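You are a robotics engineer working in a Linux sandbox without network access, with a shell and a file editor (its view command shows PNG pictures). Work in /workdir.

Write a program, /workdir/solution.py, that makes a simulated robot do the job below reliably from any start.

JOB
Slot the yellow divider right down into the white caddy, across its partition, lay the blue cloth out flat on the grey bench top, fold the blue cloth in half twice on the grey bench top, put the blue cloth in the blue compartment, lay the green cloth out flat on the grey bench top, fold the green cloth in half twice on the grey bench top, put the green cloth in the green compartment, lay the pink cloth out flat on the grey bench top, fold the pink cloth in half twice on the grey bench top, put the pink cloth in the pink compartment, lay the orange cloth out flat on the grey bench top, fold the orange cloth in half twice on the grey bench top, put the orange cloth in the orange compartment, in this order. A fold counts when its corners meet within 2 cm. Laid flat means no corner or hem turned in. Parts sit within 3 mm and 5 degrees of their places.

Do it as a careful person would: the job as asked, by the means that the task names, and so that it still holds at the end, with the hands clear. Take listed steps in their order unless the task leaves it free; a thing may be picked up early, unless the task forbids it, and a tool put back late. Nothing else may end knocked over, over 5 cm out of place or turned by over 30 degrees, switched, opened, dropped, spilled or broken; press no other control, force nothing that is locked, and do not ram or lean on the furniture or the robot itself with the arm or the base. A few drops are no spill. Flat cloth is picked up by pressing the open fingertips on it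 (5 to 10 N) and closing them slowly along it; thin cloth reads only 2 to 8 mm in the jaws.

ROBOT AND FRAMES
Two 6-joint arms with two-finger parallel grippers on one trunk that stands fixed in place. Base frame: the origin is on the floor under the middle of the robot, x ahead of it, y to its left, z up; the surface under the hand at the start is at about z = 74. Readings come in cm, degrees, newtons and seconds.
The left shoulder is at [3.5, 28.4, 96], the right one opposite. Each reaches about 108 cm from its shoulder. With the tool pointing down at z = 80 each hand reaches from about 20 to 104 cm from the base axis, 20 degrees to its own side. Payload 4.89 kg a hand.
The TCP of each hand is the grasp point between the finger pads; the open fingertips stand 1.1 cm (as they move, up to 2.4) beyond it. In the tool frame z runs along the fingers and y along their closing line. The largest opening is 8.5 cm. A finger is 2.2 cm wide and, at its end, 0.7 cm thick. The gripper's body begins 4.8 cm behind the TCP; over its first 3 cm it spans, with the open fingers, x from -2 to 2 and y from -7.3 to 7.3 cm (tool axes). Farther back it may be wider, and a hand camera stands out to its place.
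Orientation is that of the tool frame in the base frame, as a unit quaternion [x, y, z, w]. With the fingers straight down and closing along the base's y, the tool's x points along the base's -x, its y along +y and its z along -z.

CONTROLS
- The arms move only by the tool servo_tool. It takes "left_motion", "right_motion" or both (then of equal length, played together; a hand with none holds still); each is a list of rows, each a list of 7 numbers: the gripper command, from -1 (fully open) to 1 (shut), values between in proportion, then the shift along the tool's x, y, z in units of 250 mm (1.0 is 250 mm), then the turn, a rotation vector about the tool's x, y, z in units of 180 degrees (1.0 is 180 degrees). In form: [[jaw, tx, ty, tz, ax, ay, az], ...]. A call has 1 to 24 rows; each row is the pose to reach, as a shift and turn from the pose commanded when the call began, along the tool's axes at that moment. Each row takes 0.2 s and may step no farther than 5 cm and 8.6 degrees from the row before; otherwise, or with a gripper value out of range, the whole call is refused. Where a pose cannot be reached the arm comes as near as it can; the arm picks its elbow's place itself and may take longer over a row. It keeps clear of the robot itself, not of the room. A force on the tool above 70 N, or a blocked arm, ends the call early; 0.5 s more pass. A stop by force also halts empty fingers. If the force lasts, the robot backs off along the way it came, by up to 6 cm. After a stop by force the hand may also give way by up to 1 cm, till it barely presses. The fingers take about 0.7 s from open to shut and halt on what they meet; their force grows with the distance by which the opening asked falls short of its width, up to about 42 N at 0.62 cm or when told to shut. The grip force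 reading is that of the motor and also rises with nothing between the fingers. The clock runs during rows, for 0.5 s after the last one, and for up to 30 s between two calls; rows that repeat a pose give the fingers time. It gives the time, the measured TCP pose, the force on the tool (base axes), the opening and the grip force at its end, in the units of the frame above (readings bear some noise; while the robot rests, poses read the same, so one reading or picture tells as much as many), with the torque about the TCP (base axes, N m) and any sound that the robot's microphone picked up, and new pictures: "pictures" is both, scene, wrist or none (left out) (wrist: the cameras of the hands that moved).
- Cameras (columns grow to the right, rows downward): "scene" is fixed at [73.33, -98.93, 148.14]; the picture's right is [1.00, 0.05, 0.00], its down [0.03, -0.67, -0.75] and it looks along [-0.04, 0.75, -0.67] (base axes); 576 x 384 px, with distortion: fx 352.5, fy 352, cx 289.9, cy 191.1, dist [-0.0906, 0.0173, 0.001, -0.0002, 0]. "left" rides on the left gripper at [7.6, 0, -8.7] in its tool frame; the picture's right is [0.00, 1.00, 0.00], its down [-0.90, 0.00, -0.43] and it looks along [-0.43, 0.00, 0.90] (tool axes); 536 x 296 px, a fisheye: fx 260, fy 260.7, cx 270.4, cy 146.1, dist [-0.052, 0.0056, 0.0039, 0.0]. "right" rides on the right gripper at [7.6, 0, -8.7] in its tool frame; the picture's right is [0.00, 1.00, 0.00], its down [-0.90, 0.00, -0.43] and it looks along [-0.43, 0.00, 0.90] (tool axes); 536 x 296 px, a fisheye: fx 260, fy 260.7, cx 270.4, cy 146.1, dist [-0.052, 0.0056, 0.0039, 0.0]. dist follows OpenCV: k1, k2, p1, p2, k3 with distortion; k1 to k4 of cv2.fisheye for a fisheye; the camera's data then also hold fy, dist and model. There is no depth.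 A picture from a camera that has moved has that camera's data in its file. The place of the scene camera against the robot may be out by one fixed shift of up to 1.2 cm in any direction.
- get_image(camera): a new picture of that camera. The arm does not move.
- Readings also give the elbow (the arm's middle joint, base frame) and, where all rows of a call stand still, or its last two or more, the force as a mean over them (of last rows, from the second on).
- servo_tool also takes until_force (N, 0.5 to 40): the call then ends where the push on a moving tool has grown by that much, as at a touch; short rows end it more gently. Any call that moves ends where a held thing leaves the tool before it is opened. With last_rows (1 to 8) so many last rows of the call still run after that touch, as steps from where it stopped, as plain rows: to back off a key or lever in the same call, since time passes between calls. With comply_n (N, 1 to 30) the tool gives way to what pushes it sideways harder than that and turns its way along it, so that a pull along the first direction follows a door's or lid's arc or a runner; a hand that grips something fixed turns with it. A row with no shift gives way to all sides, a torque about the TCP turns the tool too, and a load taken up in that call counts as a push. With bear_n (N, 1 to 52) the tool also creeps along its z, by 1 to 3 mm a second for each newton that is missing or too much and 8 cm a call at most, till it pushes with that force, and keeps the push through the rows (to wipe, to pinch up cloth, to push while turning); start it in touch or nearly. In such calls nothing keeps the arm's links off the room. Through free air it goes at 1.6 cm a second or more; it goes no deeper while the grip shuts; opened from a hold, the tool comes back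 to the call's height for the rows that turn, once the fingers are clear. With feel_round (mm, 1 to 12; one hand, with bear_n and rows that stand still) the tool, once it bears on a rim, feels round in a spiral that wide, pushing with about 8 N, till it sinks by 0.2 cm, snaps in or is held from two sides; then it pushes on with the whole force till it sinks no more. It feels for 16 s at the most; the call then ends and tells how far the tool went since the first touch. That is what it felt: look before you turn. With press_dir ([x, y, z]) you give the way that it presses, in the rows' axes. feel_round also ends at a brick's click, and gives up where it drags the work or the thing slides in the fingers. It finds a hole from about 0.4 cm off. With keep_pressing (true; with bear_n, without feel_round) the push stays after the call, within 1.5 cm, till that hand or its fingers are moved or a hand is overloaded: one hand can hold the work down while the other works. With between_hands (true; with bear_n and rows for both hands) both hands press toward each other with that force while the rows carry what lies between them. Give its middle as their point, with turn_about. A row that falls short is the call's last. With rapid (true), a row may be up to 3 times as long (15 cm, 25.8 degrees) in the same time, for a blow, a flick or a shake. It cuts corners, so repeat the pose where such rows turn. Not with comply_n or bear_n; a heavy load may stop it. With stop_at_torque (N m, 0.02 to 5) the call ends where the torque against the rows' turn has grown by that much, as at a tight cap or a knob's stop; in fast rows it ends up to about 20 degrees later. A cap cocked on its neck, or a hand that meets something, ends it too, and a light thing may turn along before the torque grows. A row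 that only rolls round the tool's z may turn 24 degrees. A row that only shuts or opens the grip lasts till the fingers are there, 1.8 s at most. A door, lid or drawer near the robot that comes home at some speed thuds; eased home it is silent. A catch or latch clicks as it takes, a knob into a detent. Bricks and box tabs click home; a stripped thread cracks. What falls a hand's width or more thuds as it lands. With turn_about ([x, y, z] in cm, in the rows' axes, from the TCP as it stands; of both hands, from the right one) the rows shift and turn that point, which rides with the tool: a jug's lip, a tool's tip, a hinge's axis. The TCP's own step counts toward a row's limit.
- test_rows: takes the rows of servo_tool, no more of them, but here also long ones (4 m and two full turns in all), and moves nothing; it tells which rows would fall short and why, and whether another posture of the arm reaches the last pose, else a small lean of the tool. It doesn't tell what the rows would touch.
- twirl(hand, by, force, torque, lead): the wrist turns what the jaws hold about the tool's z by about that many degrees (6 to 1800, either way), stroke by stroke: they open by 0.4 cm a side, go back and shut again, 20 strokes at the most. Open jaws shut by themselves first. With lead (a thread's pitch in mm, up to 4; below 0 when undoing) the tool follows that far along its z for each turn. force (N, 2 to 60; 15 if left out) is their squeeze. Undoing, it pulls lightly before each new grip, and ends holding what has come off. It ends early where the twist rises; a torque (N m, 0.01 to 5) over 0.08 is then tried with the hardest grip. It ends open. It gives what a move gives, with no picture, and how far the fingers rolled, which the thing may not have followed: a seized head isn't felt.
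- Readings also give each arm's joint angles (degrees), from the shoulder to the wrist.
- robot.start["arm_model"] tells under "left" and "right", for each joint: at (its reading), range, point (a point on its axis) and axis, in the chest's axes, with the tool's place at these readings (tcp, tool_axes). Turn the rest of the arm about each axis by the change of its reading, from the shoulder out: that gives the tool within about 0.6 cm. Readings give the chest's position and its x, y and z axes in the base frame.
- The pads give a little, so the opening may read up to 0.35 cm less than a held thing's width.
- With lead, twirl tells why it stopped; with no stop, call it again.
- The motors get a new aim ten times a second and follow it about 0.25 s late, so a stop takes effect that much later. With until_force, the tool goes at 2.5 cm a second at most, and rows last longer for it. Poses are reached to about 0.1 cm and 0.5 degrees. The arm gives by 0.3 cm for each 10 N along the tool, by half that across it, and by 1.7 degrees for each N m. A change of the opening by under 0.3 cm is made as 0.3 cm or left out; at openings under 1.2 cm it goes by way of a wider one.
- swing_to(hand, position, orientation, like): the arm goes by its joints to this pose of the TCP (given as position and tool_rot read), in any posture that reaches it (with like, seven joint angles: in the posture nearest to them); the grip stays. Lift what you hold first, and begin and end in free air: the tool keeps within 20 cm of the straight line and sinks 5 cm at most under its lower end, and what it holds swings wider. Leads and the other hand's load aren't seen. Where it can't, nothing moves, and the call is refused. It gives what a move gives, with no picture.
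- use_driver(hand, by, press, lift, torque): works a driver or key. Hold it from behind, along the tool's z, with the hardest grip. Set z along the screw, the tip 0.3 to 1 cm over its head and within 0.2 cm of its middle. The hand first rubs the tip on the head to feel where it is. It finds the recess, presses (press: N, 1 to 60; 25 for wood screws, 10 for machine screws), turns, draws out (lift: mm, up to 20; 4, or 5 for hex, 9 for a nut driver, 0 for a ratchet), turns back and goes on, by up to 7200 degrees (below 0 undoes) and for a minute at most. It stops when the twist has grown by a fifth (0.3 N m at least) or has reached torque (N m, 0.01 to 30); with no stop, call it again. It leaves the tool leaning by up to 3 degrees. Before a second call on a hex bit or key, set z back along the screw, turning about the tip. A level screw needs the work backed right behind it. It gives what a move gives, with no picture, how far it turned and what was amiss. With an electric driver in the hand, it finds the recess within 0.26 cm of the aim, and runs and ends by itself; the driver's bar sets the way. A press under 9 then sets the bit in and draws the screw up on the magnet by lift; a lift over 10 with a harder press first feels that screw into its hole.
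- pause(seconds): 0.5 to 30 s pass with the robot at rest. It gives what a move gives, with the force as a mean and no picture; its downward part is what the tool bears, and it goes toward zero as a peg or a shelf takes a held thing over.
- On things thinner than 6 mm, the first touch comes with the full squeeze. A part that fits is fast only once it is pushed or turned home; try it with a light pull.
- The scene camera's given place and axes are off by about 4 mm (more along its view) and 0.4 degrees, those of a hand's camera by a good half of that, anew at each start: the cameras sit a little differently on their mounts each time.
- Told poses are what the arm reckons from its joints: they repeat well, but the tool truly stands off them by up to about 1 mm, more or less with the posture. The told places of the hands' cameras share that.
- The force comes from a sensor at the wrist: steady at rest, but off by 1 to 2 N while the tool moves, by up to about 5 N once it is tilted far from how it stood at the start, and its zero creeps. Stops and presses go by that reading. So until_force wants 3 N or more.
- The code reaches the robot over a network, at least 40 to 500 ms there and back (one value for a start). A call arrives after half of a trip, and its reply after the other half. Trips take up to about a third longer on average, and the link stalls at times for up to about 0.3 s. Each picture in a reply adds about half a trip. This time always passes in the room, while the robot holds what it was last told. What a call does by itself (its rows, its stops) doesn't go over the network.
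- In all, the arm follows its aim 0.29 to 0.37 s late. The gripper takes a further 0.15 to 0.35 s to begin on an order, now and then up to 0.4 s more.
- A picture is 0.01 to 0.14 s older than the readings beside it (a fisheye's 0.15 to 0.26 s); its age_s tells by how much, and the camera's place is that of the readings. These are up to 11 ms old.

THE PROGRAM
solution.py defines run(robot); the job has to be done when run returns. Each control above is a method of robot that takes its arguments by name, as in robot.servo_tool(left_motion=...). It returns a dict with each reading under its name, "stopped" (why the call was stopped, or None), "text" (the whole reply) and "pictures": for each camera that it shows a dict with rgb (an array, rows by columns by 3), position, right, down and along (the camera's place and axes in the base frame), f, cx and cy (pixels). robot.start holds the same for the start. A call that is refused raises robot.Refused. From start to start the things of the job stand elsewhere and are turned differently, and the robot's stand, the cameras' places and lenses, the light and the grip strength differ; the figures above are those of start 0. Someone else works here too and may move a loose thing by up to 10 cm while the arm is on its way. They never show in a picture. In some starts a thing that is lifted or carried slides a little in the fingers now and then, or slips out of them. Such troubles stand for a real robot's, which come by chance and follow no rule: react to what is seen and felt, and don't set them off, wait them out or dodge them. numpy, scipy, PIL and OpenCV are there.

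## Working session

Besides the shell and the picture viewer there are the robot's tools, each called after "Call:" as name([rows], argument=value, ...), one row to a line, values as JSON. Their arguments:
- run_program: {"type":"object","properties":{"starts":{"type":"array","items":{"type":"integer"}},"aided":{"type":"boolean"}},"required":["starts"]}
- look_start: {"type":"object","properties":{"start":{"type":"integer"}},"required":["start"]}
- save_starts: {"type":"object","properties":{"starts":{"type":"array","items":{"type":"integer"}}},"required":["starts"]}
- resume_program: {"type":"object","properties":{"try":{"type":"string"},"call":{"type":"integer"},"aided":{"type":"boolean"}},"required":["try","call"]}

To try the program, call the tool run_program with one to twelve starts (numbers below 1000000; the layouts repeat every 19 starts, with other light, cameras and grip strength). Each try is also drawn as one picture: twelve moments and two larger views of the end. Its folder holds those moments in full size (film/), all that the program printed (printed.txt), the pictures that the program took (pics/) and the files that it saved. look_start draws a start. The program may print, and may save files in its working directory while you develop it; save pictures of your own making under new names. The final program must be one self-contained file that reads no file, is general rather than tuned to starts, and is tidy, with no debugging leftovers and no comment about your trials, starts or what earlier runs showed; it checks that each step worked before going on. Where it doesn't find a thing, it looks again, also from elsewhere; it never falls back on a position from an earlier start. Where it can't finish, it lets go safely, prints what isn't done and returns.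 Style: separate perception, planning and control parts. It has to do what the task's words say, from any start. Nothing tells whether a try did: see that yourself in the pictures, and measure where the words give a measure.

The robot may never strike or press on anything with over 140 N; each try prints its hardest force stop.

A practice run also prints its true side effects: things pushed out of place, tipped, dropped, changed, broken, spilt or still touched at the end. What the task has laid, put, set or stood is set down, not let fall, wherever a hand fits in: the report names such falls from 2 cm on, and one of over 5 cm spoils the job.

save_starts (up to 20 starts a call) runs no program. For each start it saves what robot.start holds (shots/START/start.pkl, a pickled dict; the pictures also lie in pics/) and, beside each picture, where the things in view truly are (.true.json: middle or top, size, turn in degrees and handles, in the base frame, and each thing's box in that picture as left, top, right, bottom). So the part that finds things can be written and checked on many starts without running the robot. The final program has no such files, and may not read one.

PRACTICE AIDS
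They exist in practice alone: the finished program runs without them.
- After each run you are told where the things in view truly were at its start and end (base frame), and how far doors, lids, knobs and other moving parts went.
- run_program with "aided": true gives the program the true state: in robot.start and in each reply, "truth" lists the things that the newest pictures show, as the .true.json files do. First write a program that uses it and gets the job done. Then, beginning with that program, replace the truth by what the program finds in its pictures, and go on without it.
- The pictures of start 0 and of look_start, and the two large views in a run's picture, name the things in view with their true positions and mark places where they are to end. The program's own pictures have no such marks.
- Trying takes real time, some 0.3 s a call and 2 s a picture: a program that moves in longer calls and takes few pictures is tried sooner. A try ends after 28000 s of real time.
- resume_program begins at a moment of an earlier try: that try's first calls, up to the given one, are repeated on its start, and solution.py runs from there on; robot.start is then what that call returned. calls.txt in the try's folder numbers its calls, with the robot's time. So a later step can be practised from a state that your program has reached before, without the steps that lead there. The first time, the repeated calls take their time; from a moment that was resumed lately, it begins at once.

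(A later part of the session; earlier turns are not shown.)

```bash
cd /workdir && cat src/p4_clothplan.py
```

```text
# ---- handling the divider --------------------------------------------------------------

DIVIDER_GRIP = np.array([-1.9, 0.0, 2.3])  # beside the middle, so that the fingers clear the partition


def divider_grip(divider, opening=0.0):
    return Pose(divider.to_base(DIVIDER_GRIP), divider.yaw, -divider.dip, opening)


def divider_seat(caddy):
    return Placed(caddy.to_base([0, 0, DIVIDER_SIZE[2] / 2]), wrap(caddy.yaw, 180))


def slotting(seat):
    """The hand's poses that work the divider in, weaving so that it finds its way: first the far end into its slot,
    then the near end, then the notch over the partition."""
    rim = CADDY_HEIGHT - CADDY_FLOOR
    along, across, about_end = np.array([[1, 0, 0, 0, 0], [0, 1, 0, 0, 0], [0, 0.5, 0, -np.degrees(1 / DIVIDER_SIZE[0]), 0]])

    def weave(first, last, way, swings):
        return [(x, 0, z, 0, dip) + swing * way for (x, z, dip), swing in zip(np.linspace(first, last, len(swings)), swings)]

    points = [(-0.3, 0, rim + 1.8, 0, 3.5),
              *weave((-0.3, rim + 1.05, 3.5), (-0.3, rim + 0.4, 3.5), across, [0.25, -0.25] * 3),
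              *weave((-0.15, rim + 0.2, 3.5), (0.5, rim - 0.8, 3.5), across, [0.25, -0.25] * 3 + [0.17, -0.12, 0.07, 0]),
              *weave((0.5, rim - 0.8, 3), (0.65, rim - 0.8, -0.3), about_end, 0.6 * np.sin(np.linspace(0, 4 * np.pi, 33))),
              *weave((0.3, rim / 2 + 0.15, 0), (0.3, rim / 2 - 0.6, 0), along, [0.3, -0.3] * 3 + [0]), (0.3, 0, -0.4, 0, 0)]
    return [divider_grip(Placed(seat.to_base(point[:3]), seat.yaw + point[3], point[4])) for point in points]


# ---- handling cloth --------------------------------------------------------------------

IN_JAWS = 1.7  # how much of a pinched cloth is drawn up between the fingers
HEM = 2.3  # how far from its edge a cloth is pinched
BITE = 4.1  # how far from their end the layers of a doubled cloth are clamped
RUN_UP = 1.8  # how far beside a cloth the finger that scrapes it up comes down
OVERLAP = 0.7  # how far a hem that is turned over is carried past the other one, as it sinks back when let go


@dataclass(frozen=True)
class Track:
    """A straight way over a surface for one hand, or for two side by side."""
    origin: np.ndarray
    way: np.ndarray
    yaws: dict
    sense: float = 0.0  # 1 where the left hand keeps to the left of the way, -1 where the right one does
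    span: float = 0.0
    splay: float = 0.0  # how far two hands lean away from each other

    def at(self, along, height, tilt=0.0, opening=0.0):
        """The hands' poses at a point of the track; with a positive tilt the wrists go ahead."""
        poses = {}
        for hand, yaw in self.yaws.items():
            outward = self.sense * SIDE[hand] * leftward(self.way)
            xy = self.origin[:2] + along * self.way + outward * self.span / 2
            poses[hand] = touching(xy, self.origin[2] + height, yaw, opening, tilt * self.way + self.splay * outward)
        return poses

    def clamping(self, opening, thickness=0.0, height=0.2):
        """The poses that keep the rear fingers at the origin, on a folded cloth, and the front ones on the bench."""
        tilt = heading([max(opening, LEAST_OPENING) + FINGERTIP_HALF_SIZE[1], thickness])
        return self.at(max(opening / 2, 0.3), height, max(tilt, 4.5), opening)

    def moved(self, middle, by, ahead):
        """The track turned by an angle, with its origin so far ahead of a place."""
        way = direction(heading(self.way) + by)
        return replace(self, origin=middle + ahead * at_height(way, 0), way=way,
                       yaws={hand: yaw + by for hand, yaw in self.yaws.items()})

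    def spanning(self, span):
        return replace(self, span=span, splay=float(np.clip(2 * (19 - span), 0, 16)))


@dataclass(frozen=True)
class Laying:
    """How a cloth is taken up, hung from the hands and laid down along a track, up to the track's origin."""
    grips: dict
    track: Track
    free: float  # how far the cloth hangs below the fingertips
    drag: float  # how far its end is drawn over the surface
    tilt: float
    height: float = 0.3

    def turned(self, way):
        """How a direction in the cloth lies once the cloth has been laid down."""
        hand, grip = next(iter(self.grips.items()))
        return direction(heading(way) + self.track.yaws[hand] - grip.yaw)

    def hanging(self, clearance=2.5):
        return self.track.at(-self.free - self.drag - 2, self.free + clearance)

    def ascent(self, reach):
        lifts = [{hand: pose.raised(share * (self.free + 1.5)).but(opening=0.0) for hand, pose in self.grips.items()}
                 for share in (1, 0.75, 0.5, 0.25)]
        return [next(filter(reach.allows, lifts), lifts[-1]), self.hanging()]

    def descent(self):
        at, free = self.track.at, self.free
        return [at(-free - self.drag, free), at(-free - self.drag / 2, free - 1.5), at(-free, free - 3),
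                at(-1.5, 3, self.tilt), at(0, self.height, self.tilt)]

    def retreat(self, opening):
        return self.track.at(0.3 + self.tilt / 12, self.height + 3.6 - self.tilt / 16, self.tilt, opening)

    def landmarks(self, reach):
        return [self.grips, *self.ascent(reach), self.descent()[-1], self.retreat(2.4)]

    def suits(self, reach):
        stages = [reach.with_rests(stage) for stage in self.landmarks(reach)]
        return reach.allows(*stages) and reach.passes(*stages[1:3])


@dataclass(frozen=True)
class ClampedLaying(Laying):
    """A laying that begins with a clamp on all layers of a folded cloth, and ends with smoothing what was clamped."""
    edge: Track = None
    bite: float = BITE

    def smoothing(self):
        """The pushing finger keeps high till it is over the edge, so that it cannot drag the top layers along."""
        course = [(0.55 * (opening - 1.5), np.interp(opening - self.bite, (0.7, 1.6), (-8, -2)), opening)
                  for opening in np.linspace(1.5, self.bite + self.OVERRUN, 11)]
        return Stroking([self.track.moved(self.track.origin + [0, 0, 0.5], 0, -2.1)], course)

    def landmarks(self, reach):
        return super().landmarks(reach) + self.smoothing().landmarks(reach)


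class Flipping(ClampedLaying):
    """Turns one end of a doubled cloth over, on a slack arc, onto the other end."""

    THICKNESS, OVERRUN = 0.0, 2.4

    def ascent(self, reach):
        return [self.edge.at(-along * self.free, height * self.free) for along, height in ((0.2, 0.5), (0.7, 0.87))]

    def descent(self):
        at, free = self.track.at, self.free
        return [at(-0.8 * free, 0.8 * free, self.tilt / 3), at(-0.24 * free, 0.42 * free, self.tilt),
                at(0, self.height, self.tilt)]

    def uncurling(self):
        """The clamp leaves the hem curled up. A pleat the other way, drawn up and stroked out, takes the curl away."""
        track = self.track.moved(self.track.origin + [0, 0, 0.45], 0, BITE - OVERLAP - 4.4)
        return [Stroking([track], [(max(opening / 2, 0.4), 0, opening) for opening in openings])
                for openings in ((*np.linspace(3.6, LEAST_OPENING, 6), 0), np.linspace(1.6, 4.6, 7))]


class Stowing(ClampedLaying):
    """Carries a folded cloth over the caddy's walls."""

    THICKNESS, OVERRUN = 0.42, 0.8

    def ascent(self, reach):
        clearance = DIVIDER_SIZE[2] + 3
        return [self.edge.at(-4, self.free), self.edge.at(-4, self.free + clearance), self.hanging(clearance)]

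    def descent(self):
        return [self.hanging(), *super().descent()]


@dataclass(frozen=True)
class Stroking:
    """How the hands go along tracks while they press on a cloth."""
    tracks: list
    course: list  # row by row: how far along, the tilt and the opening

    def at(self, height, along, tilt, opening):
        return {hand: pose for track in self.tracks for hand, pose in track.at(along, height, tilt, opening).items()}

    def approach(self):
        along, tilt, opening = self.course[0]
        return [self.at(0.2 + above, along - 0.6 * above, tilt, opening) for above in (1.5, 0.5, 0)]

    def push(self):
        return [self.at(0.2, *row) for row in (self.course[0], *self.course, self.course[-1])]

    def landmarks(self, reach):
        return [self.at(7, *self.course[0]), self.at(0, *self.course[0]), self.at(0, *self.course[-1])]

    def suits(self, reach):
        return reach.allows(*self.landmarks(reach))


def in_order(options):
    return [plan for _, plan in sorted(options, key=lambda option: option[0])]


def work_spot(room, reach):
    """The place with the most room for the flat cloth where both hands can work on it."""
    xy, cell = room.bench.xy, room.bench.CELL
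    steps = np.arange(-20, 20.1, cell)
    margin = np.maximum(abs(steps)[:, None], abs(steps)) - CLOTH_SIDE / 2
    crowding = cv2.filter2D(room.hindrance, -1, np.float32(np.exp(-np.maximum(margin - 1, 0) / 2)))
    cost = crowding * cell ** 2 + 0.04 * norm(xy - [55, 0]) ** 2
    near = norm(xy - [55, 0]) < 30
    for spot in at_height(xy[near][np.argsort(cost[near])[::5]], reach.bench_z):
        track = Track(spot, direction(0), {"left": -90, "right": 90}, 1, 20)
        if reach.allows(track.at(CLOTH_SIDE / 2 + 6, CLOTH_SIDE)):
            return spot
    raise Trouble("there is no room on the bench")


def place_aside(spot, room):
    """A free place behind the work spot."""
    return min((spot + [23, shift, 0] for shift in range(-15, 26, 5)),
               key=lambda place: room.crowding(rectangle(place, 0, 22, 22)))


def bite(corner, forward, z):
    """Where to pinch beside a corner so as to hold one of its sides level, the way that side runs, and the way in."""
    side = corner.ahead if forward else corner.behind
    inward = leftward(side) if forward else -leftward(side)
    other = corner.behind if forward else corner.ahead
    narrowing = np.clip(HEM * (other @ side) / max(other @ inward, 0.3), -0.5, 2.0)
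    return at_height(corner.tip + (2.8 + narrowing) * side + HEM * inward, z), side, inward


def two_hand_spreads(bites, spot, reach, room):
    """The ways to spread a cloth by the hem between two bites, the easiest first."""
    free = CLOTH_SIDE - HEM - IN_JAWS
    options = []
    for sense, flips, lean in itertools.product((1, -1), ((0, 0), (0, 1), (1, 0)), (0, 10, 18)):
        held = dict(zip(HANDS, bites[::sense]))
        chord = held["right"][0] - held["left"][0]
        swing = wrap(heading(chord) + 90)
        yaws = {hand: SIDE[hand] * (180 * flip - 90) for hand, flip in zip(HANDS, flips)}
        track = Track(spot, np.array([sense, 0.0]), yaws, sense).spanning(np.clip(norm(chord) - 1.5, 9, 19))
        grips = {}
        for hand, (place, side, _) in held.items():
            yaw = yaws[hand] + swing + wrap(heading(side) - heading(SIDE[hand] * chord))
            grips[hand] = touching(place, place[2], yaw, 3.6, -lean * direction(yaw) * (direction(yaw) @ side))
        if abs(swing) < 125 and reach.allows(grips):
            cost = abs(swing) + 60 * sum(flips) + 2 * lean + 15 * sense - 8 * min(reach.gap(grips), 5)
            options += [(cost - 3 * tilt - 8 * drag + 10 * shift,
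                         Laying(grips, track.moved(spot + [shift, 0, 0], 0, free - CLOTH_SIDE / 2), free, drag, tilt))
                        for tilt, drag, shift in itertools.product((40, 25, 10), (7, 4), (0, 3))]
    return in_order(options)


def one_hand_spreads(bites, spot, reach, room):
    """The ways to hang a cloth from one of some bites and lay it down again, the easiest first."""
    half = CLOTH_SIDE / np.sqrt(2)
    free = 2 * half - HEM - IN_JAWS - 1
    beds = [(spot + [0, shift, 0], bearing) for bearing in (-115, -90, -65, 65, 90, 115) for shift in (-5, 0, 5, 10)]
    costs = [room.crowding(rectangle(middle, bearing, 2 * half + 12, 20)) + norm(middle - spot) + abs(abs(bearing) - 90) / 6
             for middle, bearing in beds]
    options = []
    for hand, (place, side, inward), lean, facing in itertools.product(HANDS, bites, (0, 15, -15), (1, -1)):
        yaw = wrap(heading(facing * side), about=reach.bearing(hand, place))
        grips = {hand: touching(place, place[2], yaw, 3.6, lean * direction(yaw))}
        if reach.allows(grips, {hand: grips[hand].raised(7)}):
            for cost, (middle, bearing) in zip(costs, beds):
                by = wrap(yaw + bearing - heading(inward), about=reach.bearing(hand, middle)) - yaw
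                track = Track(middle, inward, {hand: yaw}).moved(middle, by, free - half)
                options.append((cost + abs(by) / 15 + abs(lean), Laying(grips, track, free, 4, 30)))
    return in_order(options)


def pair_promise(cloth, first, second, laid):
    """How likely two corners, anticlockwise in this order, are the two ends of a hem that isn't turned in."""
    chord = second.tip - first.tip
    run = (second.place - first.place) % cloth.perimeter
    bends = [abs(wrap(heading(way) - heading(chord))) for way in (first.ahead, -second.behind)]
    doubt = ((max(norm(chord) - CLOTH_SIDE - 0.5, 0) / 1.5) ** 2 + (max(run - CLOTH_SIDE - 1, 0) / 7) ** 2
             + (max(CLOTH_SIDE - 3 - run, 0) / 3.5) ** 2 + (max(max(bends) - 45, 0) / 30) ** 2)
    if cloth.opened > 0.72:
        doubt += 2 * np.clip(CLOTH_SIDE - 0.8 - norm(chord), 0, 2) + 2 * (1 - cross(unit(chord), laid))
    return np.sqrt(first.promise * second.promise) * (np.exp(-doubt / 2) + 0.02) * (13 < norm(chord) < 33)


def spreads(cloth, spot, reach, room, shunned, laid, most_hands):
    """The ways to open a cloth out, the most promising first.

    They keep off the shunned places. 'laid' is the way that the cloth was last laid down, or zero.
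    """
    hull = cv2.convexHull(np.float32(cloth.outline))[:, 0]
    corners, lifted = [], laid.any()
    for corner in cloth.corners():
        promise = corner.promise + (0.15 if lifted else 0.02) * corner.pointed * (depth_inside(hull, corner.tip) < 1)
        promise *= 0.2 ** sum(norm(corner.tip - place) < 5 for place in shunned)
        corners.append(replace(corner, promise=promise / (1 + room.crowding(rectangle(corner.tip, 0, 5, 5)) / 4)))
    choices = [(-corner.promise * (0.03 if lifted else 0.2) * min(norm(corner.tip - cloth.middle) / 14, 1.2),
                (one_hand_spreads, corner, corner)) for corner in corners]
    if most_hands == 2:
        choices += [(-pair_promise(cloth, *pair, laid), (two_hand_spreads, *pair))
                    for pair in itertools.permutations(corners, 2)]
    for planner, first, second in in_order(choice for choice in choices if choice[0] < 0):
        bites = bite(first, True, reach.bench_z), bite(second, False, reach.bench_z)
        if all(room.fingers_fit(place) for place, _, _ in bites):
            plans = (plan for plan in planner(bites, spot, reach, room) if plan.suits(reach))
            yield from itertools.compress(plans, (rank in (0, 1, 3, 6, 10, 15) for rank in range(16)))


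def hems_to_stroke(cloth, laid, stroked):
    """The near and the far hem, as far as they are worth stroking out; the one that was held last comes first."""
    options = []
    for hem in cloth.hems():
        times = sum(hem.outward @ way > 0.7 for way in stroked)
        need = max(hem.nicks + hem.short * (1 if hem.outward @ laid > 0 else 0.7))
        if abs(hem.outward[0]) > 0.7 and times < 2 and len(stroked) < 3 and (need > 0.6 or not stroked):
            options.append((0.5 * times - need if stroked else -hem.outward @ laid, hem))
    return in_order(options)


def strokings(hem, z):
    """The ways to stroke out both ends of a hem: one finger of each hand holds the cloth, the other pushes on.

    Where a corner is missing, the stroke turns toward it.
    """
    course = [(0.6 * (opening - 1.5), -3.5, opening) for opening in np.linspace(1.5, FULL_OPENING, 10)]
    for share in (1, 0):
        tracks = []
        for hand, k in zip(HANDS, np.argsort(-hem.ends[:, 1])):
            inward = unit(hem.ends[1 - k] - hem.ends[k])
            fan = share * np.clip((hem.nicks[k] - 0.4) / (hem.short[k] + 0.5), 0, 0.8)
            way = unit(hem.outward - fan * inward)
            back = np.clip(hem.short[k] + 2 * hem.nicks[k] + 1 + fan, 4.6 + fan, 9)
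            origin = hem.ends[k] + 2.1 * (1 - fan) * inward - back * way
            tracks.append(Track(at_height(origin, z), way, {hand: wrap(heading(way) + 90, 180, -90 * SIDE[hand])}))
        yield Stroking(tracks, course)


def sliding_back(cloth, spot, room):
    """The way to draw a nearly flat cloth back to the work spot if it has crept up to the bench's edge, or None."""
    near, *_, far = sorted(cloth.hems(), key=lambda hem: hem.outward[0])
    distance = CLOTH_SIDE / 2 - (far.ends.mean(0) - spot[:2]) @ far.outward
    if distance < 2 or not room.is_hard(np.vstack([near.ends, near.ends[::-1] + 2.5 * near.outward])):
        return None
    return Stroking([across_hem(far.ends, 1, spot[2], 0)], [(along, 0, 0) for along in np.linspace(0, distance + 1, 12)])


def midlines(frame, z, inset):
    """The tracks that put both hands on a midline of a frame, with their cameras outward."""
    middles = (frame + np.roll(frame, -1, 0)) / 2 - frame.mean(0)
    for to_left, sense in itertools.product(middles, (1, -1)):
        swing = wrap(heading(to_left) - 90)
        if abs(swing) < 100:
            yield Track(at_height(frame.mean(0), z), -sense * leftward(unit(to_left)),
                        {hand: swing - 90 * SIDE[hand] for hand in HANDS}, sense, 2 * (norm(to_left) - inset)), swing


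def first_folds(cloth, spot, reach, room, laid):
    """The ways to lift the flat cloth by its midline and lay it down doubled, turned to suit the second fold.

    The half that ends up underneath loses length in the bend, so the pinch lies a little behind the midline.
    """
    free = CLOTH_SIDE / 2 - IN_JAWS
    options = []
    for across, *shift in itertools.product((-75, -60, -45, 45, 60, 75), (0, -2.5, 2.5), (0, -5, 5)):
        middle = spot + [*shift, 0]
        flips = second_folds(rectangle(middle, across, CLOTH_SIDE / 2, CLOTH_SIDE + 3), spot[2], room, (12,))
        flip = next((flip for flip in flips if flip.suits(reach)), None)
        bed = rectangle(middle[:2] + direction(across), across, CLOTH_SIDE / 2 + 4, CLOTH_SIDE + 9)
        for line, swing in midlines(cloth.frame, spot[2], 1.9) if flip else ():
            track = line.moved(middle, across - swing, free + 0.7 - CLOTH_SIDE / 4)
            run_up = rectangle(middle[:2] - 2 * track.way, across, 22, CLOTH_SIDE + 2)
            cost = (abs(swing) + abs(across - swing) / 4 + abs(abs(across) - 65) + 60 * (line.way @ laid)
                    + norm(shift) + room.crowding(run_up) + 3 * room.crowding(bed) - 3 * flip.tilt)
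            options += [(cost - 2 * tilt, Laying(line.at(-0.3, 0, 0, 3.4), track, free, 8, tilt, 1.6))
                        for tilt in (35, 20, 5)]
    return in_order(options)


def across_hem(ends, sense, z, splay):
    """The track that leads both hands outward over the ends of a hem, with their cameras outward."""
    along = ends[1] - ends[0]
    outward = -leftward(unit(along))
    yaws = {hand: wrap(heading(sense * along) - 90) - 90 * SIDE[hand] for hand in HANDS}
    return Track(at_height(ends.mean(0) - BITE * outward, z), outward, yaws, sense, norm(along) - 4.2, splay)


def footing(edge, bite=BITE):
    """The patch of bench that the fingers come down on to clamp an edge."""
    return rectangle(edge.origin[:2] + (bite + RUN_UP) * edge.way, heading(edge.way), 2, edge.span + 2.5)


def second_folds(frame, z, room, splays=(6, 9, 12, 16, 20)):
    """The ways to turn one end of the doubled cloth over onto the other."""
    ends = sorted(np.stack([frame, np.roll(frame, -1, 0)], 1), key=lambda side: norm(side[1] - side[0]))[:2]
    options = []
    for (held, other), sense, splay, tilt in itertools.product((ends, ends[::-1]), (1, -1), splays, (40, 25, 10)):
        edge, track = across_hem(held, sense, z, splay), across_hem(other, -sense, z, splay)
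        plan = Flipping(edge.clamping(BITE + RUN_UP), track.moved(track.origin, 0, OVERLAP),
                        norm(track.origin - edge.origin) / 2, 0, tilt, 1.35, edge)
        if sense * edge.way[0] > -0.2 and not room.is_hard(footing(edge)):
            crowding = 20 * room.crowding(footing(edge)) + 10 * room.crowding(footing(track))
            options.append((5 * splay - 2 * tilt + crowding, plan))
    return in_order(options)


def stowings(cloth, crease, flipped, bite, goal, reach, room):
    """The ways to hang a folded cloth from the middle of a side, best of its first crease, and lay it down about a goal.

    'crease' points to the first crease, and 'flipped' is the way that the second fold went. The cloth is best laid
    the way that the goal faces, or else the opposite way.
    """
    options = []
    for side, hand, quarter, bearing, tilt in itertools.product(cloth.hems(), HANDS, (90, -90), (0, 180), (20, 10, 0)):
        place = at_height(side.ends.mean(0) - bite * side.outward + flipped, reach.bench_z)
        yaw = wrap(heading(side.outward) + quarter, about=reach.bearing(hand, place))
        edge = Track(place, side.outward, {hand: yaw})
        if abs(side.outward @ crease) > 0.7 and not room.is_hard(footing(edge, bite)):
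            by = wrap(goal.yaw + bearing + quarter, about=reach.bearing(hand, goal.position)) - yaw
            track = edge.moved(goal.position + at_height(direction(heading(flipped) + by), 0), by, CLOTH_SIDE / 4 - bite + 0.7)
            cost = (abs(by) / 4 + abs(yaw) / 4 + bearing / 3 + 2 * norm(goal.position - reach.base[hand]) - 4 * tilt
                    - 150 * (side.outward @ crease) + 80 * room.crowding(footing(edge, bite)))
            options.append((cost, Stowing(edge.clamping(bite + RUN_UP), track, CLOTH_SIDE / 2 - bite, 2, tilt, 1.0, edge, bite)))
    return in_order(options)
```

```bash
cd /workdir && cat src/p6_hands.py src/p5_control.py
```

```text
class Hands:
    """What the hands do over the bench."""

    FOUR_LAYERS = 0.56  # the least that the jaws read on a cloth that is folded twice

    def __init__(self, arms, reach):
        self.arms, self.reach = arms, reach

    def route(self, *stages):
        """The way to the first of some stages and on through the others; a hand that has no part in them rests."""
        now = self.arms.poses()
        route = self.reach.route(now, stages[0]) + [self.reach.with_rests(stage, now) for stage in stages[1:]]
        moving = [hand for hand in HANDS
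                  if hand in stages[0] or not all(self.arms.is_at(hand, stage[hand]) for stage in route)]
        return [{hand: stage[hand] for hand in moving} for stage in route]

    def travel(self, *stages):
        self.arms.follow(self.route(*stages))

    def choose(self, plans):
        """The first of some plans that the arms can carry out."""
        for plan in itertools.islice((plan for plan in plans if plan.suits(self.reach)), 40):
            if self.arms.can_follow(self.route(*plan.landmarks(self.reach))):
                return plan
        raise Trouble("the arms cannot get at it")

    def lifts(self, hands, *heights):
        return [{hand: now.raised(height) for hand, now in self.arms.poses(hands).items()} for height in heights]

    def holding(self, least=0.02):
        return [hand for hand in HANDS if self.arms.opening[hand] == 0 and self.arms.width(hand) > least]

    def check_hold(self, hands, least=0.02):
        if len(self.holding(least)) < len(hands):
            raise Trouble("the fingers hold nothing")

    def feel(self, hand, point, yaw, above=1.2, press=4):
        """Presses the shut fingertips on a surface at about a point. Gives the surface's height."""
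        pose = touching(point, point[2], yaw)
        self.travel({hand: pose.raised(above)})
        self.arms.move([{hand: pose.raised(-1.0)}], step=0.25, until_force=press)
        self.arms.move(self.lifts([hand], 0, 0, 0), bear_n=press)
        return self.arms.pose(hand).tips[2]

    # ---- the divider ----

    def take(self, hand, grip):
        self.arms.follow([{hand: grip}], step=0.5, until_force=8)
        self.arms.shut([hand])
        self.check_hold([hand])

    def carry(self, hand, goal):
        """Lifts what a hand holds straight up to a goal's height, and takes it there."""
        self.arms.follow([{hand: self.arms.pose(hand).at(z=goal.position[2])}, {hand: goal}, {hand: goal}], step=2)
        self.check_hold([hand])

    def slot(self, hand, seat):
        """Works the held divider down toward its seat. Gives how far above it the divider has stopped."""
        self.arms.move([{hand: pose} for pose in slotting(seat)], step=0.3, until_force=18)
        self.check_hold([hand])
        return self.arms.pose(hand).position[2] - divider_grip(seat).position[2]

    def put_back(self, hand, grip):
        self.carry(hand, grip.raised(7))
        self.arms.move([{hand: grip}], step=0.4, until_force=8)

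    # ---- cloth ----

    def pinch(self, poses):
        """Presses the open fingertips on cloth, shuts them along it and lifts a little."""
        self.travel(*({hand: pose.raised(height) for hand, pose in poses.items()} for height in (0.9, 0.4, 0.18)))
        self.arms.shut(poses, rows=int(1.4 * max(pose.opening for pose in poses.values()) + 0.6), bear_n=7)
        self.arms.move(self.lifts(poses, 0.25, 0.3, 0.35, 0.5, 3))
        self.check_hold(poses, 0.12)

    def lay(self, plan, opening=2.4):
        """Lays the hanging cloth down and lets go of it."""
        self.check_hold(plan.grips)
        self.arms.follow(plan.descent(), step=2.7)
        self.arms.open(plan.grips, opening)
        self.arms.move([plan.retreat(opening)], step=2)

    def spread(self, plan):
        """Lifts a cloth till it hangs free, and lays it down along the plan's track."""
        self.pinch(plan.grips)
        self.arms.follow(plan.ascent(self.reach), step=4)
        self.lay(self.stretch(plan) if len(plan.grips) == 2 else plan, 1.5)

    def stretch(self, plan):
        """Draws the hands apart till the cloth between them is just taut. Gives the plan for that span."""
        widest = replace(plan, track=plan.track.spanning(1.3 * CLOTH_SIDE))
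        self.arms.move([widest.hanging()], step=0.2, until_force=3)
        left, right = self.arms.poses().values()
        return replace(plan, track=plan.track.spanning(norm(left.tips - right.tips) - 0.4))

    def stroke(self, plan):
        self.travel(*plan.approach())
        self.arms.follow(plan.push(), bear_n=5)

    def fold(self, plan):
        self.pinch(plan.grips)
        self.arms.follow(plan.ascent(self.reach), step=2.7)
        self.lay(plan)

    def clamp(self, plan):
        """Takes all layers of a folded cloth: one finger stands on it, the other scrapes its edges up to that one."""
        edge, thickness, widest = plan.edge, plan.THICKNESS, plan.bite + RUN_UP
        self.travel(*(edge.clamping(widest, thickness, height) for height in (1.5, 0.6, 0.2)))
        openings = widest, widest, *np.linspace(widest, LEAST_OPENING, round(1.65 * widest))
        self.arms.move([edge.clamping(opening, thickness) for opening in openings], bear_n=5)
        if max(map(self.arms.width, edge.yaws)) > LEAST_OPENING + 1.2:
            raise Trouble("a finger is caught")
        self.arms.move([edge.clamping(0, thickness)] * 3)
        self.arms.move([edge.clamping(0, thickness, 0.4), edge.at(0, 1.5, 4.5)])
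        self.check_hold(edge.yaws, 0.12)

    def flip(self, plan):
        self.clamp(plan)
        self.arms.follow(plan.ascent(self.reach), step=2.7)
        self.lay(plan, 2.8)
        self.stroke(plan.smoothing())
        pleating, flattening = plan.uncurling()
        self.stroke(pleating)
        self.arms.follow(flattening.push(), bear_n=5)

    def take_up(self, plan):
        """Clamps and lifts a cloth that is folded twice. Gives whether the jaws hold all of it; if not, it is let go."""
        self.clamp(plan)
        if self.holding(self.FOUR_LAYERS):
            self.arms.follow([plan.edge.at(-2, 5)] * 2, step=2)
            if self.holding(self.FOUR_LAYERS):
                return True
        self.arms.follow([plan.edge.at(0, 1.2)], step=2)
        self.arms.open(plan.grips, 2.8)
        self.stroke(replace(plan, track=plan.edge).smoothing())
        return False

    def let_go(self, spot):
        """Opens and clears the hands. A cloth that hangs from them is first laid down about a spot."""
        held = self.arms.poses(self.holding())
        if any(pose.tips[2] > spot[2] + 5 for pose in held.values()):
            shift = spot - np.mean([pose.tips for pose in held.values()], 0)
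            stages = [{hand: self.reach.drawn_in(hand, pose.but(position=pose.position + by)) for hand, pose in held.items()}
                      for by in (at_height(shift, 0) - [7, 0, 0], shift + [7, 0, 2])]
            self.arms.move(self.route(*stages), step=2.7)
        self.arms.open(HANDS, 3.0)
        self.arms.move([{hand: self.reach.drawn_in(hand, now.raised(8)) for hand, now in self.arms.poses().items()}])


class Lookout:
    """Takes the hands' cameras to where they are needed, and keeps what they have shown."""

    def __init__(self, hands):
        self.hands, self.arms, self.reach = hands, hands.arms, hands.reach
        self.bench = BenchMap()
        self.caddy = None
        self.bare_labels = set(CLOTHS)
        self.hand = "right"  # the leading hand, which is the one on the caddy's side

    @property
    def z(self):
        return self.reach.bench_z

    def look_from(self, hand, pose):
        pose = self.reach.drawn_in(hand, pose)
        self.arms.move(self.hands.route({hand: pose}, {hand: pose}))
        return self.arms.look(hand)

    def look_down(self, xy, height):
        """Takes a picture from over a place, with the leading hand where it can get there."""
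        options = {hand: self.reach.lookout(hand, xy, self.z + height, self.arms.pose(hand).yaw) for hand in HANDS}
        hand = min(HANDS, key=lambda hand: options[hand][0] + 5 * (hand != self.hand))
        view = self.look_from(hand, options[hand][1] or self.reach.rest(hand))
        if self.caddy:
            self.bench.update(view, self.z)
        return view

    def search(self, name, spot, first_views):
        """Gives what 'spot' finds in the first picture that shows it, looking over the whole bench if need be."""
        further = (self.look_down(xy, 50) for xy in ((60, -40), (75, -15), (45, -15), (45, 25), (75, 25)))
        for view in itertools.chain(first_views, further):
            found = spot(view)
            if found:
                return found, view
        raise Trouble(f"the {name} is nowhere to be seen")

    def note_caddy(self, caddy):
        self.caddy = caddy
        self.bench.solids["caddy"] = rectangle(caddy.position, caddy.yaw, CADDY_SIDE + 2, CADDY_SIDE + 2)

    def see_caddy(self):
        caddy, view = self.search("caddy", lambda view: spot_caddy(view, self.z),
                                  [self.look_down(self.caddy.position[:2], 42)])
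        if self.bare_labels:
            self.note_caddy(measure_caddy([view], caddy, self.bare_labels)[0])
        elif norm(caddy.position - self.caddy.position) > 1.5:
            self.note_caddy(caddy)
        return view

    def survey(self):
        """Finds the caddy, and from it the bench's height and the true place of the leading hand's camera."""
        self.note_caddy(self.search("caddy", lambda view: spot_caddy(view, self.z), [self.arms.look("scene")])[0])
        self.hand = min(HANDS, key=lambda hand: norm(self.caddy.position - self.reach.base[hand]))
        views, side = [self.see_caddy()], SIDE[self.hand]
        for inward, height, yaw, lean in ((8, 32, 90, -22), (0, 20, 0, -18), (-4, 30, -90, -22), (34, 30, -90, 8)):
            place = self.caddy.position[:2] - [0, side * inward]
            views.append(self.look_from(self.hand, viewpoint(place, self.z + height, -side * yaw, lean)))
        caddy, _ = measure_caddy(views, self.caddy, calibrate=True, height_leeway=5)
        floor = self.hands.feel(self.hand, caddy.to_base([*LABELS["blue"], 0]), 0.0)
        caddy, self.arms.mount_error[self.hand] = measure_caddy(
            views, Placed(at_height(caddy.position, floor), caddy.yaw), calibrate=True)
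        self.note_caddy(caddy)
        self.reach.bench_z = floor - CADDY_FLOOR
        return views

    def see_divider(self):
        """Measures the caddy, and the divider in its stand."""
        views = self.survey()
        divider, _ = self.search("upright divider", lambda view: spot_divider(view, self.z + 5.8), views)
        divider = measure_divider(views, replace(divider, yaw=wrap(divider.yaw, 180)))
        self.bench.solids["stand"] = rectangle(divider.position, divider.yaw, *STAND_SIZE)
        return divider

    def see_cloth(self, colour, height, thickness, near=None):
        """Looks at a cloth, from elsewhere if need be, till its whole outline shows. None if it isn't on the bench."""
        elsewhere = [(55, 0), (75, 25), (75, -25), (50, 35)]
        cloth = None
        for _ in range(7):
            near = self.bench.place_of(colour) if near is None else near
            if near is None and not elsewhere:
                break
            near = elsewhere.pop(0) if near is None else near
            cloth = find_cloth(self.look_down(near, height), colour, self.z + thickness, near, self.bench.solids["caddy"])
            if cloth and cloth.whole:
                break
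            near, height = cloth and cloth.middle, min(height + 5, 55)
        return cloth


# ======================================================================================
# Control
# ======================================================================================

class Arms:
    """Moves the hands through poses of the base frame, and takes pictures."""

    MOST_ROWS = 24

    def __init__(self, robot):
        self.robot = robot
        self.reply = robot.start
        self.opening = {hand: self.width(hand) if self.width(hand) > 1.0 else 0.0 for hand in HANDS}
        self.tint = {}
        self.mount_error = {}

    def width(self, hand):
        return min(self.reply[f"{hand}_gripper_width"], FULL_OPENING)

    def pose(self, hand):
        axes = Rotation.from_quat(self.reply[f"{hand}_tool_rot"]).as_matrix()
        yaw, pitch, roll = Rotation.from_matrix(axes @ np.diag([-1.0, 1.0, -1.0])).as_euler("ZYX", degrees=True)
        joints = self.reply[f"{hand}_joint angles"]
        yaw = wrap(yaw, about=SIDE[hand] * (joints[-1] - joints[0]))
        return Pose(np.array(self.reply[f"{hand}_position"], float), yaw, -pitch, self.opening[hand], roll)

    def poses(self, hands=HANDS):
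        return {hand: self.pose(hand) for hand in hands}

    def view_of(self, camera, picture):
        if camera not in self.tint:
            self.tint[camera] = View.tint_of(picture)
        return View(picture, self.tint[camera], self.mount_error.get(camera))

    def look(self, camera):
        return self.view_of(camera, self.robot.get_image(camera=camera)["pictures"][camera])

    def jaw_command(self, opening):
        return 1 - 2 * np.clip(opening, LEAST_OPENING, FULL_OPENING) / FULL_OPENING if opening > 0.01 else 1.0

    def rows(self, paths):
        """The controls' arguments for equally long lists of poses, one row for each."""
        motions = {}
        for hand, now in self.poses(paths).items():
            rows, turned = motions.setdefault(f"{hand}_motion", []), np.zeros(3)
            for pose in paths[hand]:
                short = Rotation.from_matrix(now.axes.T @ pose.axes).as_rotvec() / np.pi
                long = short - 2 * unit(short)
                turned = short if norm(short - turned) <= norm(long - turned) else long
                shift = now.axes.T @ (pose.position - now.position) / 25.0
                rows.append(np.r_[self.jaw_command(pose.opening), shift, turned].tolist())
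        return motions

    def paths(self, stages, step, step_turn=8.0):
        """Divides the straight ways between stages into rows. Each stage gives poses for the same hands."""
        paths = {hand: [pose] for hand, pose in self.poses(stages[0]).items()}
        for stage in stages:
            legs = {hand: (paths[hand][-1], stage[hand]) for hand in paths}
            count = int(np.ceil(max(max(norm(b.position - a.position) / step, 1,
                                        np.hypot(abs(b.yaw - a.yaw) + abs(b.roll - a.roll), b.lean - a.lean) / step_turn)
                                    for a, b in legs.values())))
            for hand, (a, b) in legs.items():
                paths[hand] += [a.toward(b, (row + 1) / count) for row in range(count)]
        return {hand: path[1:] for hand, path in paths.items()}

    def can_follow(self, stages):
        """Asks the robot whether the arms would get through the stages."""
        paths = {hand: path[:self.MOST_ROWS] for hand, path in self.paths(stages, 100, 120).items()}
        try:
            reply = self.robot.test_rows(**self.rows(paths))
        except self.robot.Refused:
            return True
        return not any(f"{hand} hand would fall short" in reply for hand in HANDS)

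    def play(self, paths, **options):
        """Plays equally long lists of poses. Gives why it stopped, or None."""
        try:
            self.reply = self.robot.servo_tool(**self.rows(paths), **options)
        except self.robot.Refused as refusal:
            raise Trouble(f"a move was refused ({refusal})") from refusal
        for hand, path in paths.items():
            self.opening[hand] = path[-1].opening
        return self.reply["stopped"]

    def move(self, stages, step=4.5, **options):
        """Moves hands together along straight lines through stages. Gives why it stopped, or None."""
        paths = self.paths(stages, step)
        while any(paths.values()):
            part = {hand: path[:self.MOST_ROWS] for hand, path in paths.items()}
            stopped, done = self.play(part, **options), self.MOST_ROWS
            if stopped and "left the tool" in stopped and any(self.opening[hand] > 0 for hand in part):
                done = int(np.argmin(sum(norm([pose.position for pose in path] - self.pose(hand).position)
                                         for hand, path in part.items())))
            elif stopped:
                return stopped
            elif "bear_n" not in options and not self.arrive({hand: path[-1] for hand, path in part.items()}, step):
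                return "a hand fell short of its goal"
            paths = {hand: path[done:] for hand, path in paths.items()}
        return None

    def is_at(self, hand, goal):
        now = self.pose(hand)
        return norm(now.position - goal.position) < 1.0 and abs(now.yaw - goal.yaw) + abs(now.lean - goal.lean) < 5

    def arrive(self, goals, step):
        """Whether the hands are at their goals, or get there at a second go."""
        if not all(self.is_at(*item) for item in goals.items()):
            self.play({hand: path[:self.MOST_ROWS] for hand, path in self.paths([goals] * 2, step).items()})
        return all(self.is_at(*item) for item in goals.items())

    def follow(self, stages, **options):
        """A move that has to reach its end."""
        stopped = self.move(stages, **options)
        if stopped:
            raise Trouble(stopped)

    def shut(self, hands, rows=3, **options):
        """Shuts the fingers in even steps, with the hands at rest."""
        return self.play({hand: [now.but(opening=width) for width in
                                 (*np.linspace(now.opening, LEAST_OPENING, rows), 0.0, 0.0)]
                          for hand, now in self.poses(hands).items()}, **options)

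    def open(self, hands, opening):
        self.play({hand: [now.but(opening=opening)] * 2 for hand, now in self.poses(hands).items()})
```

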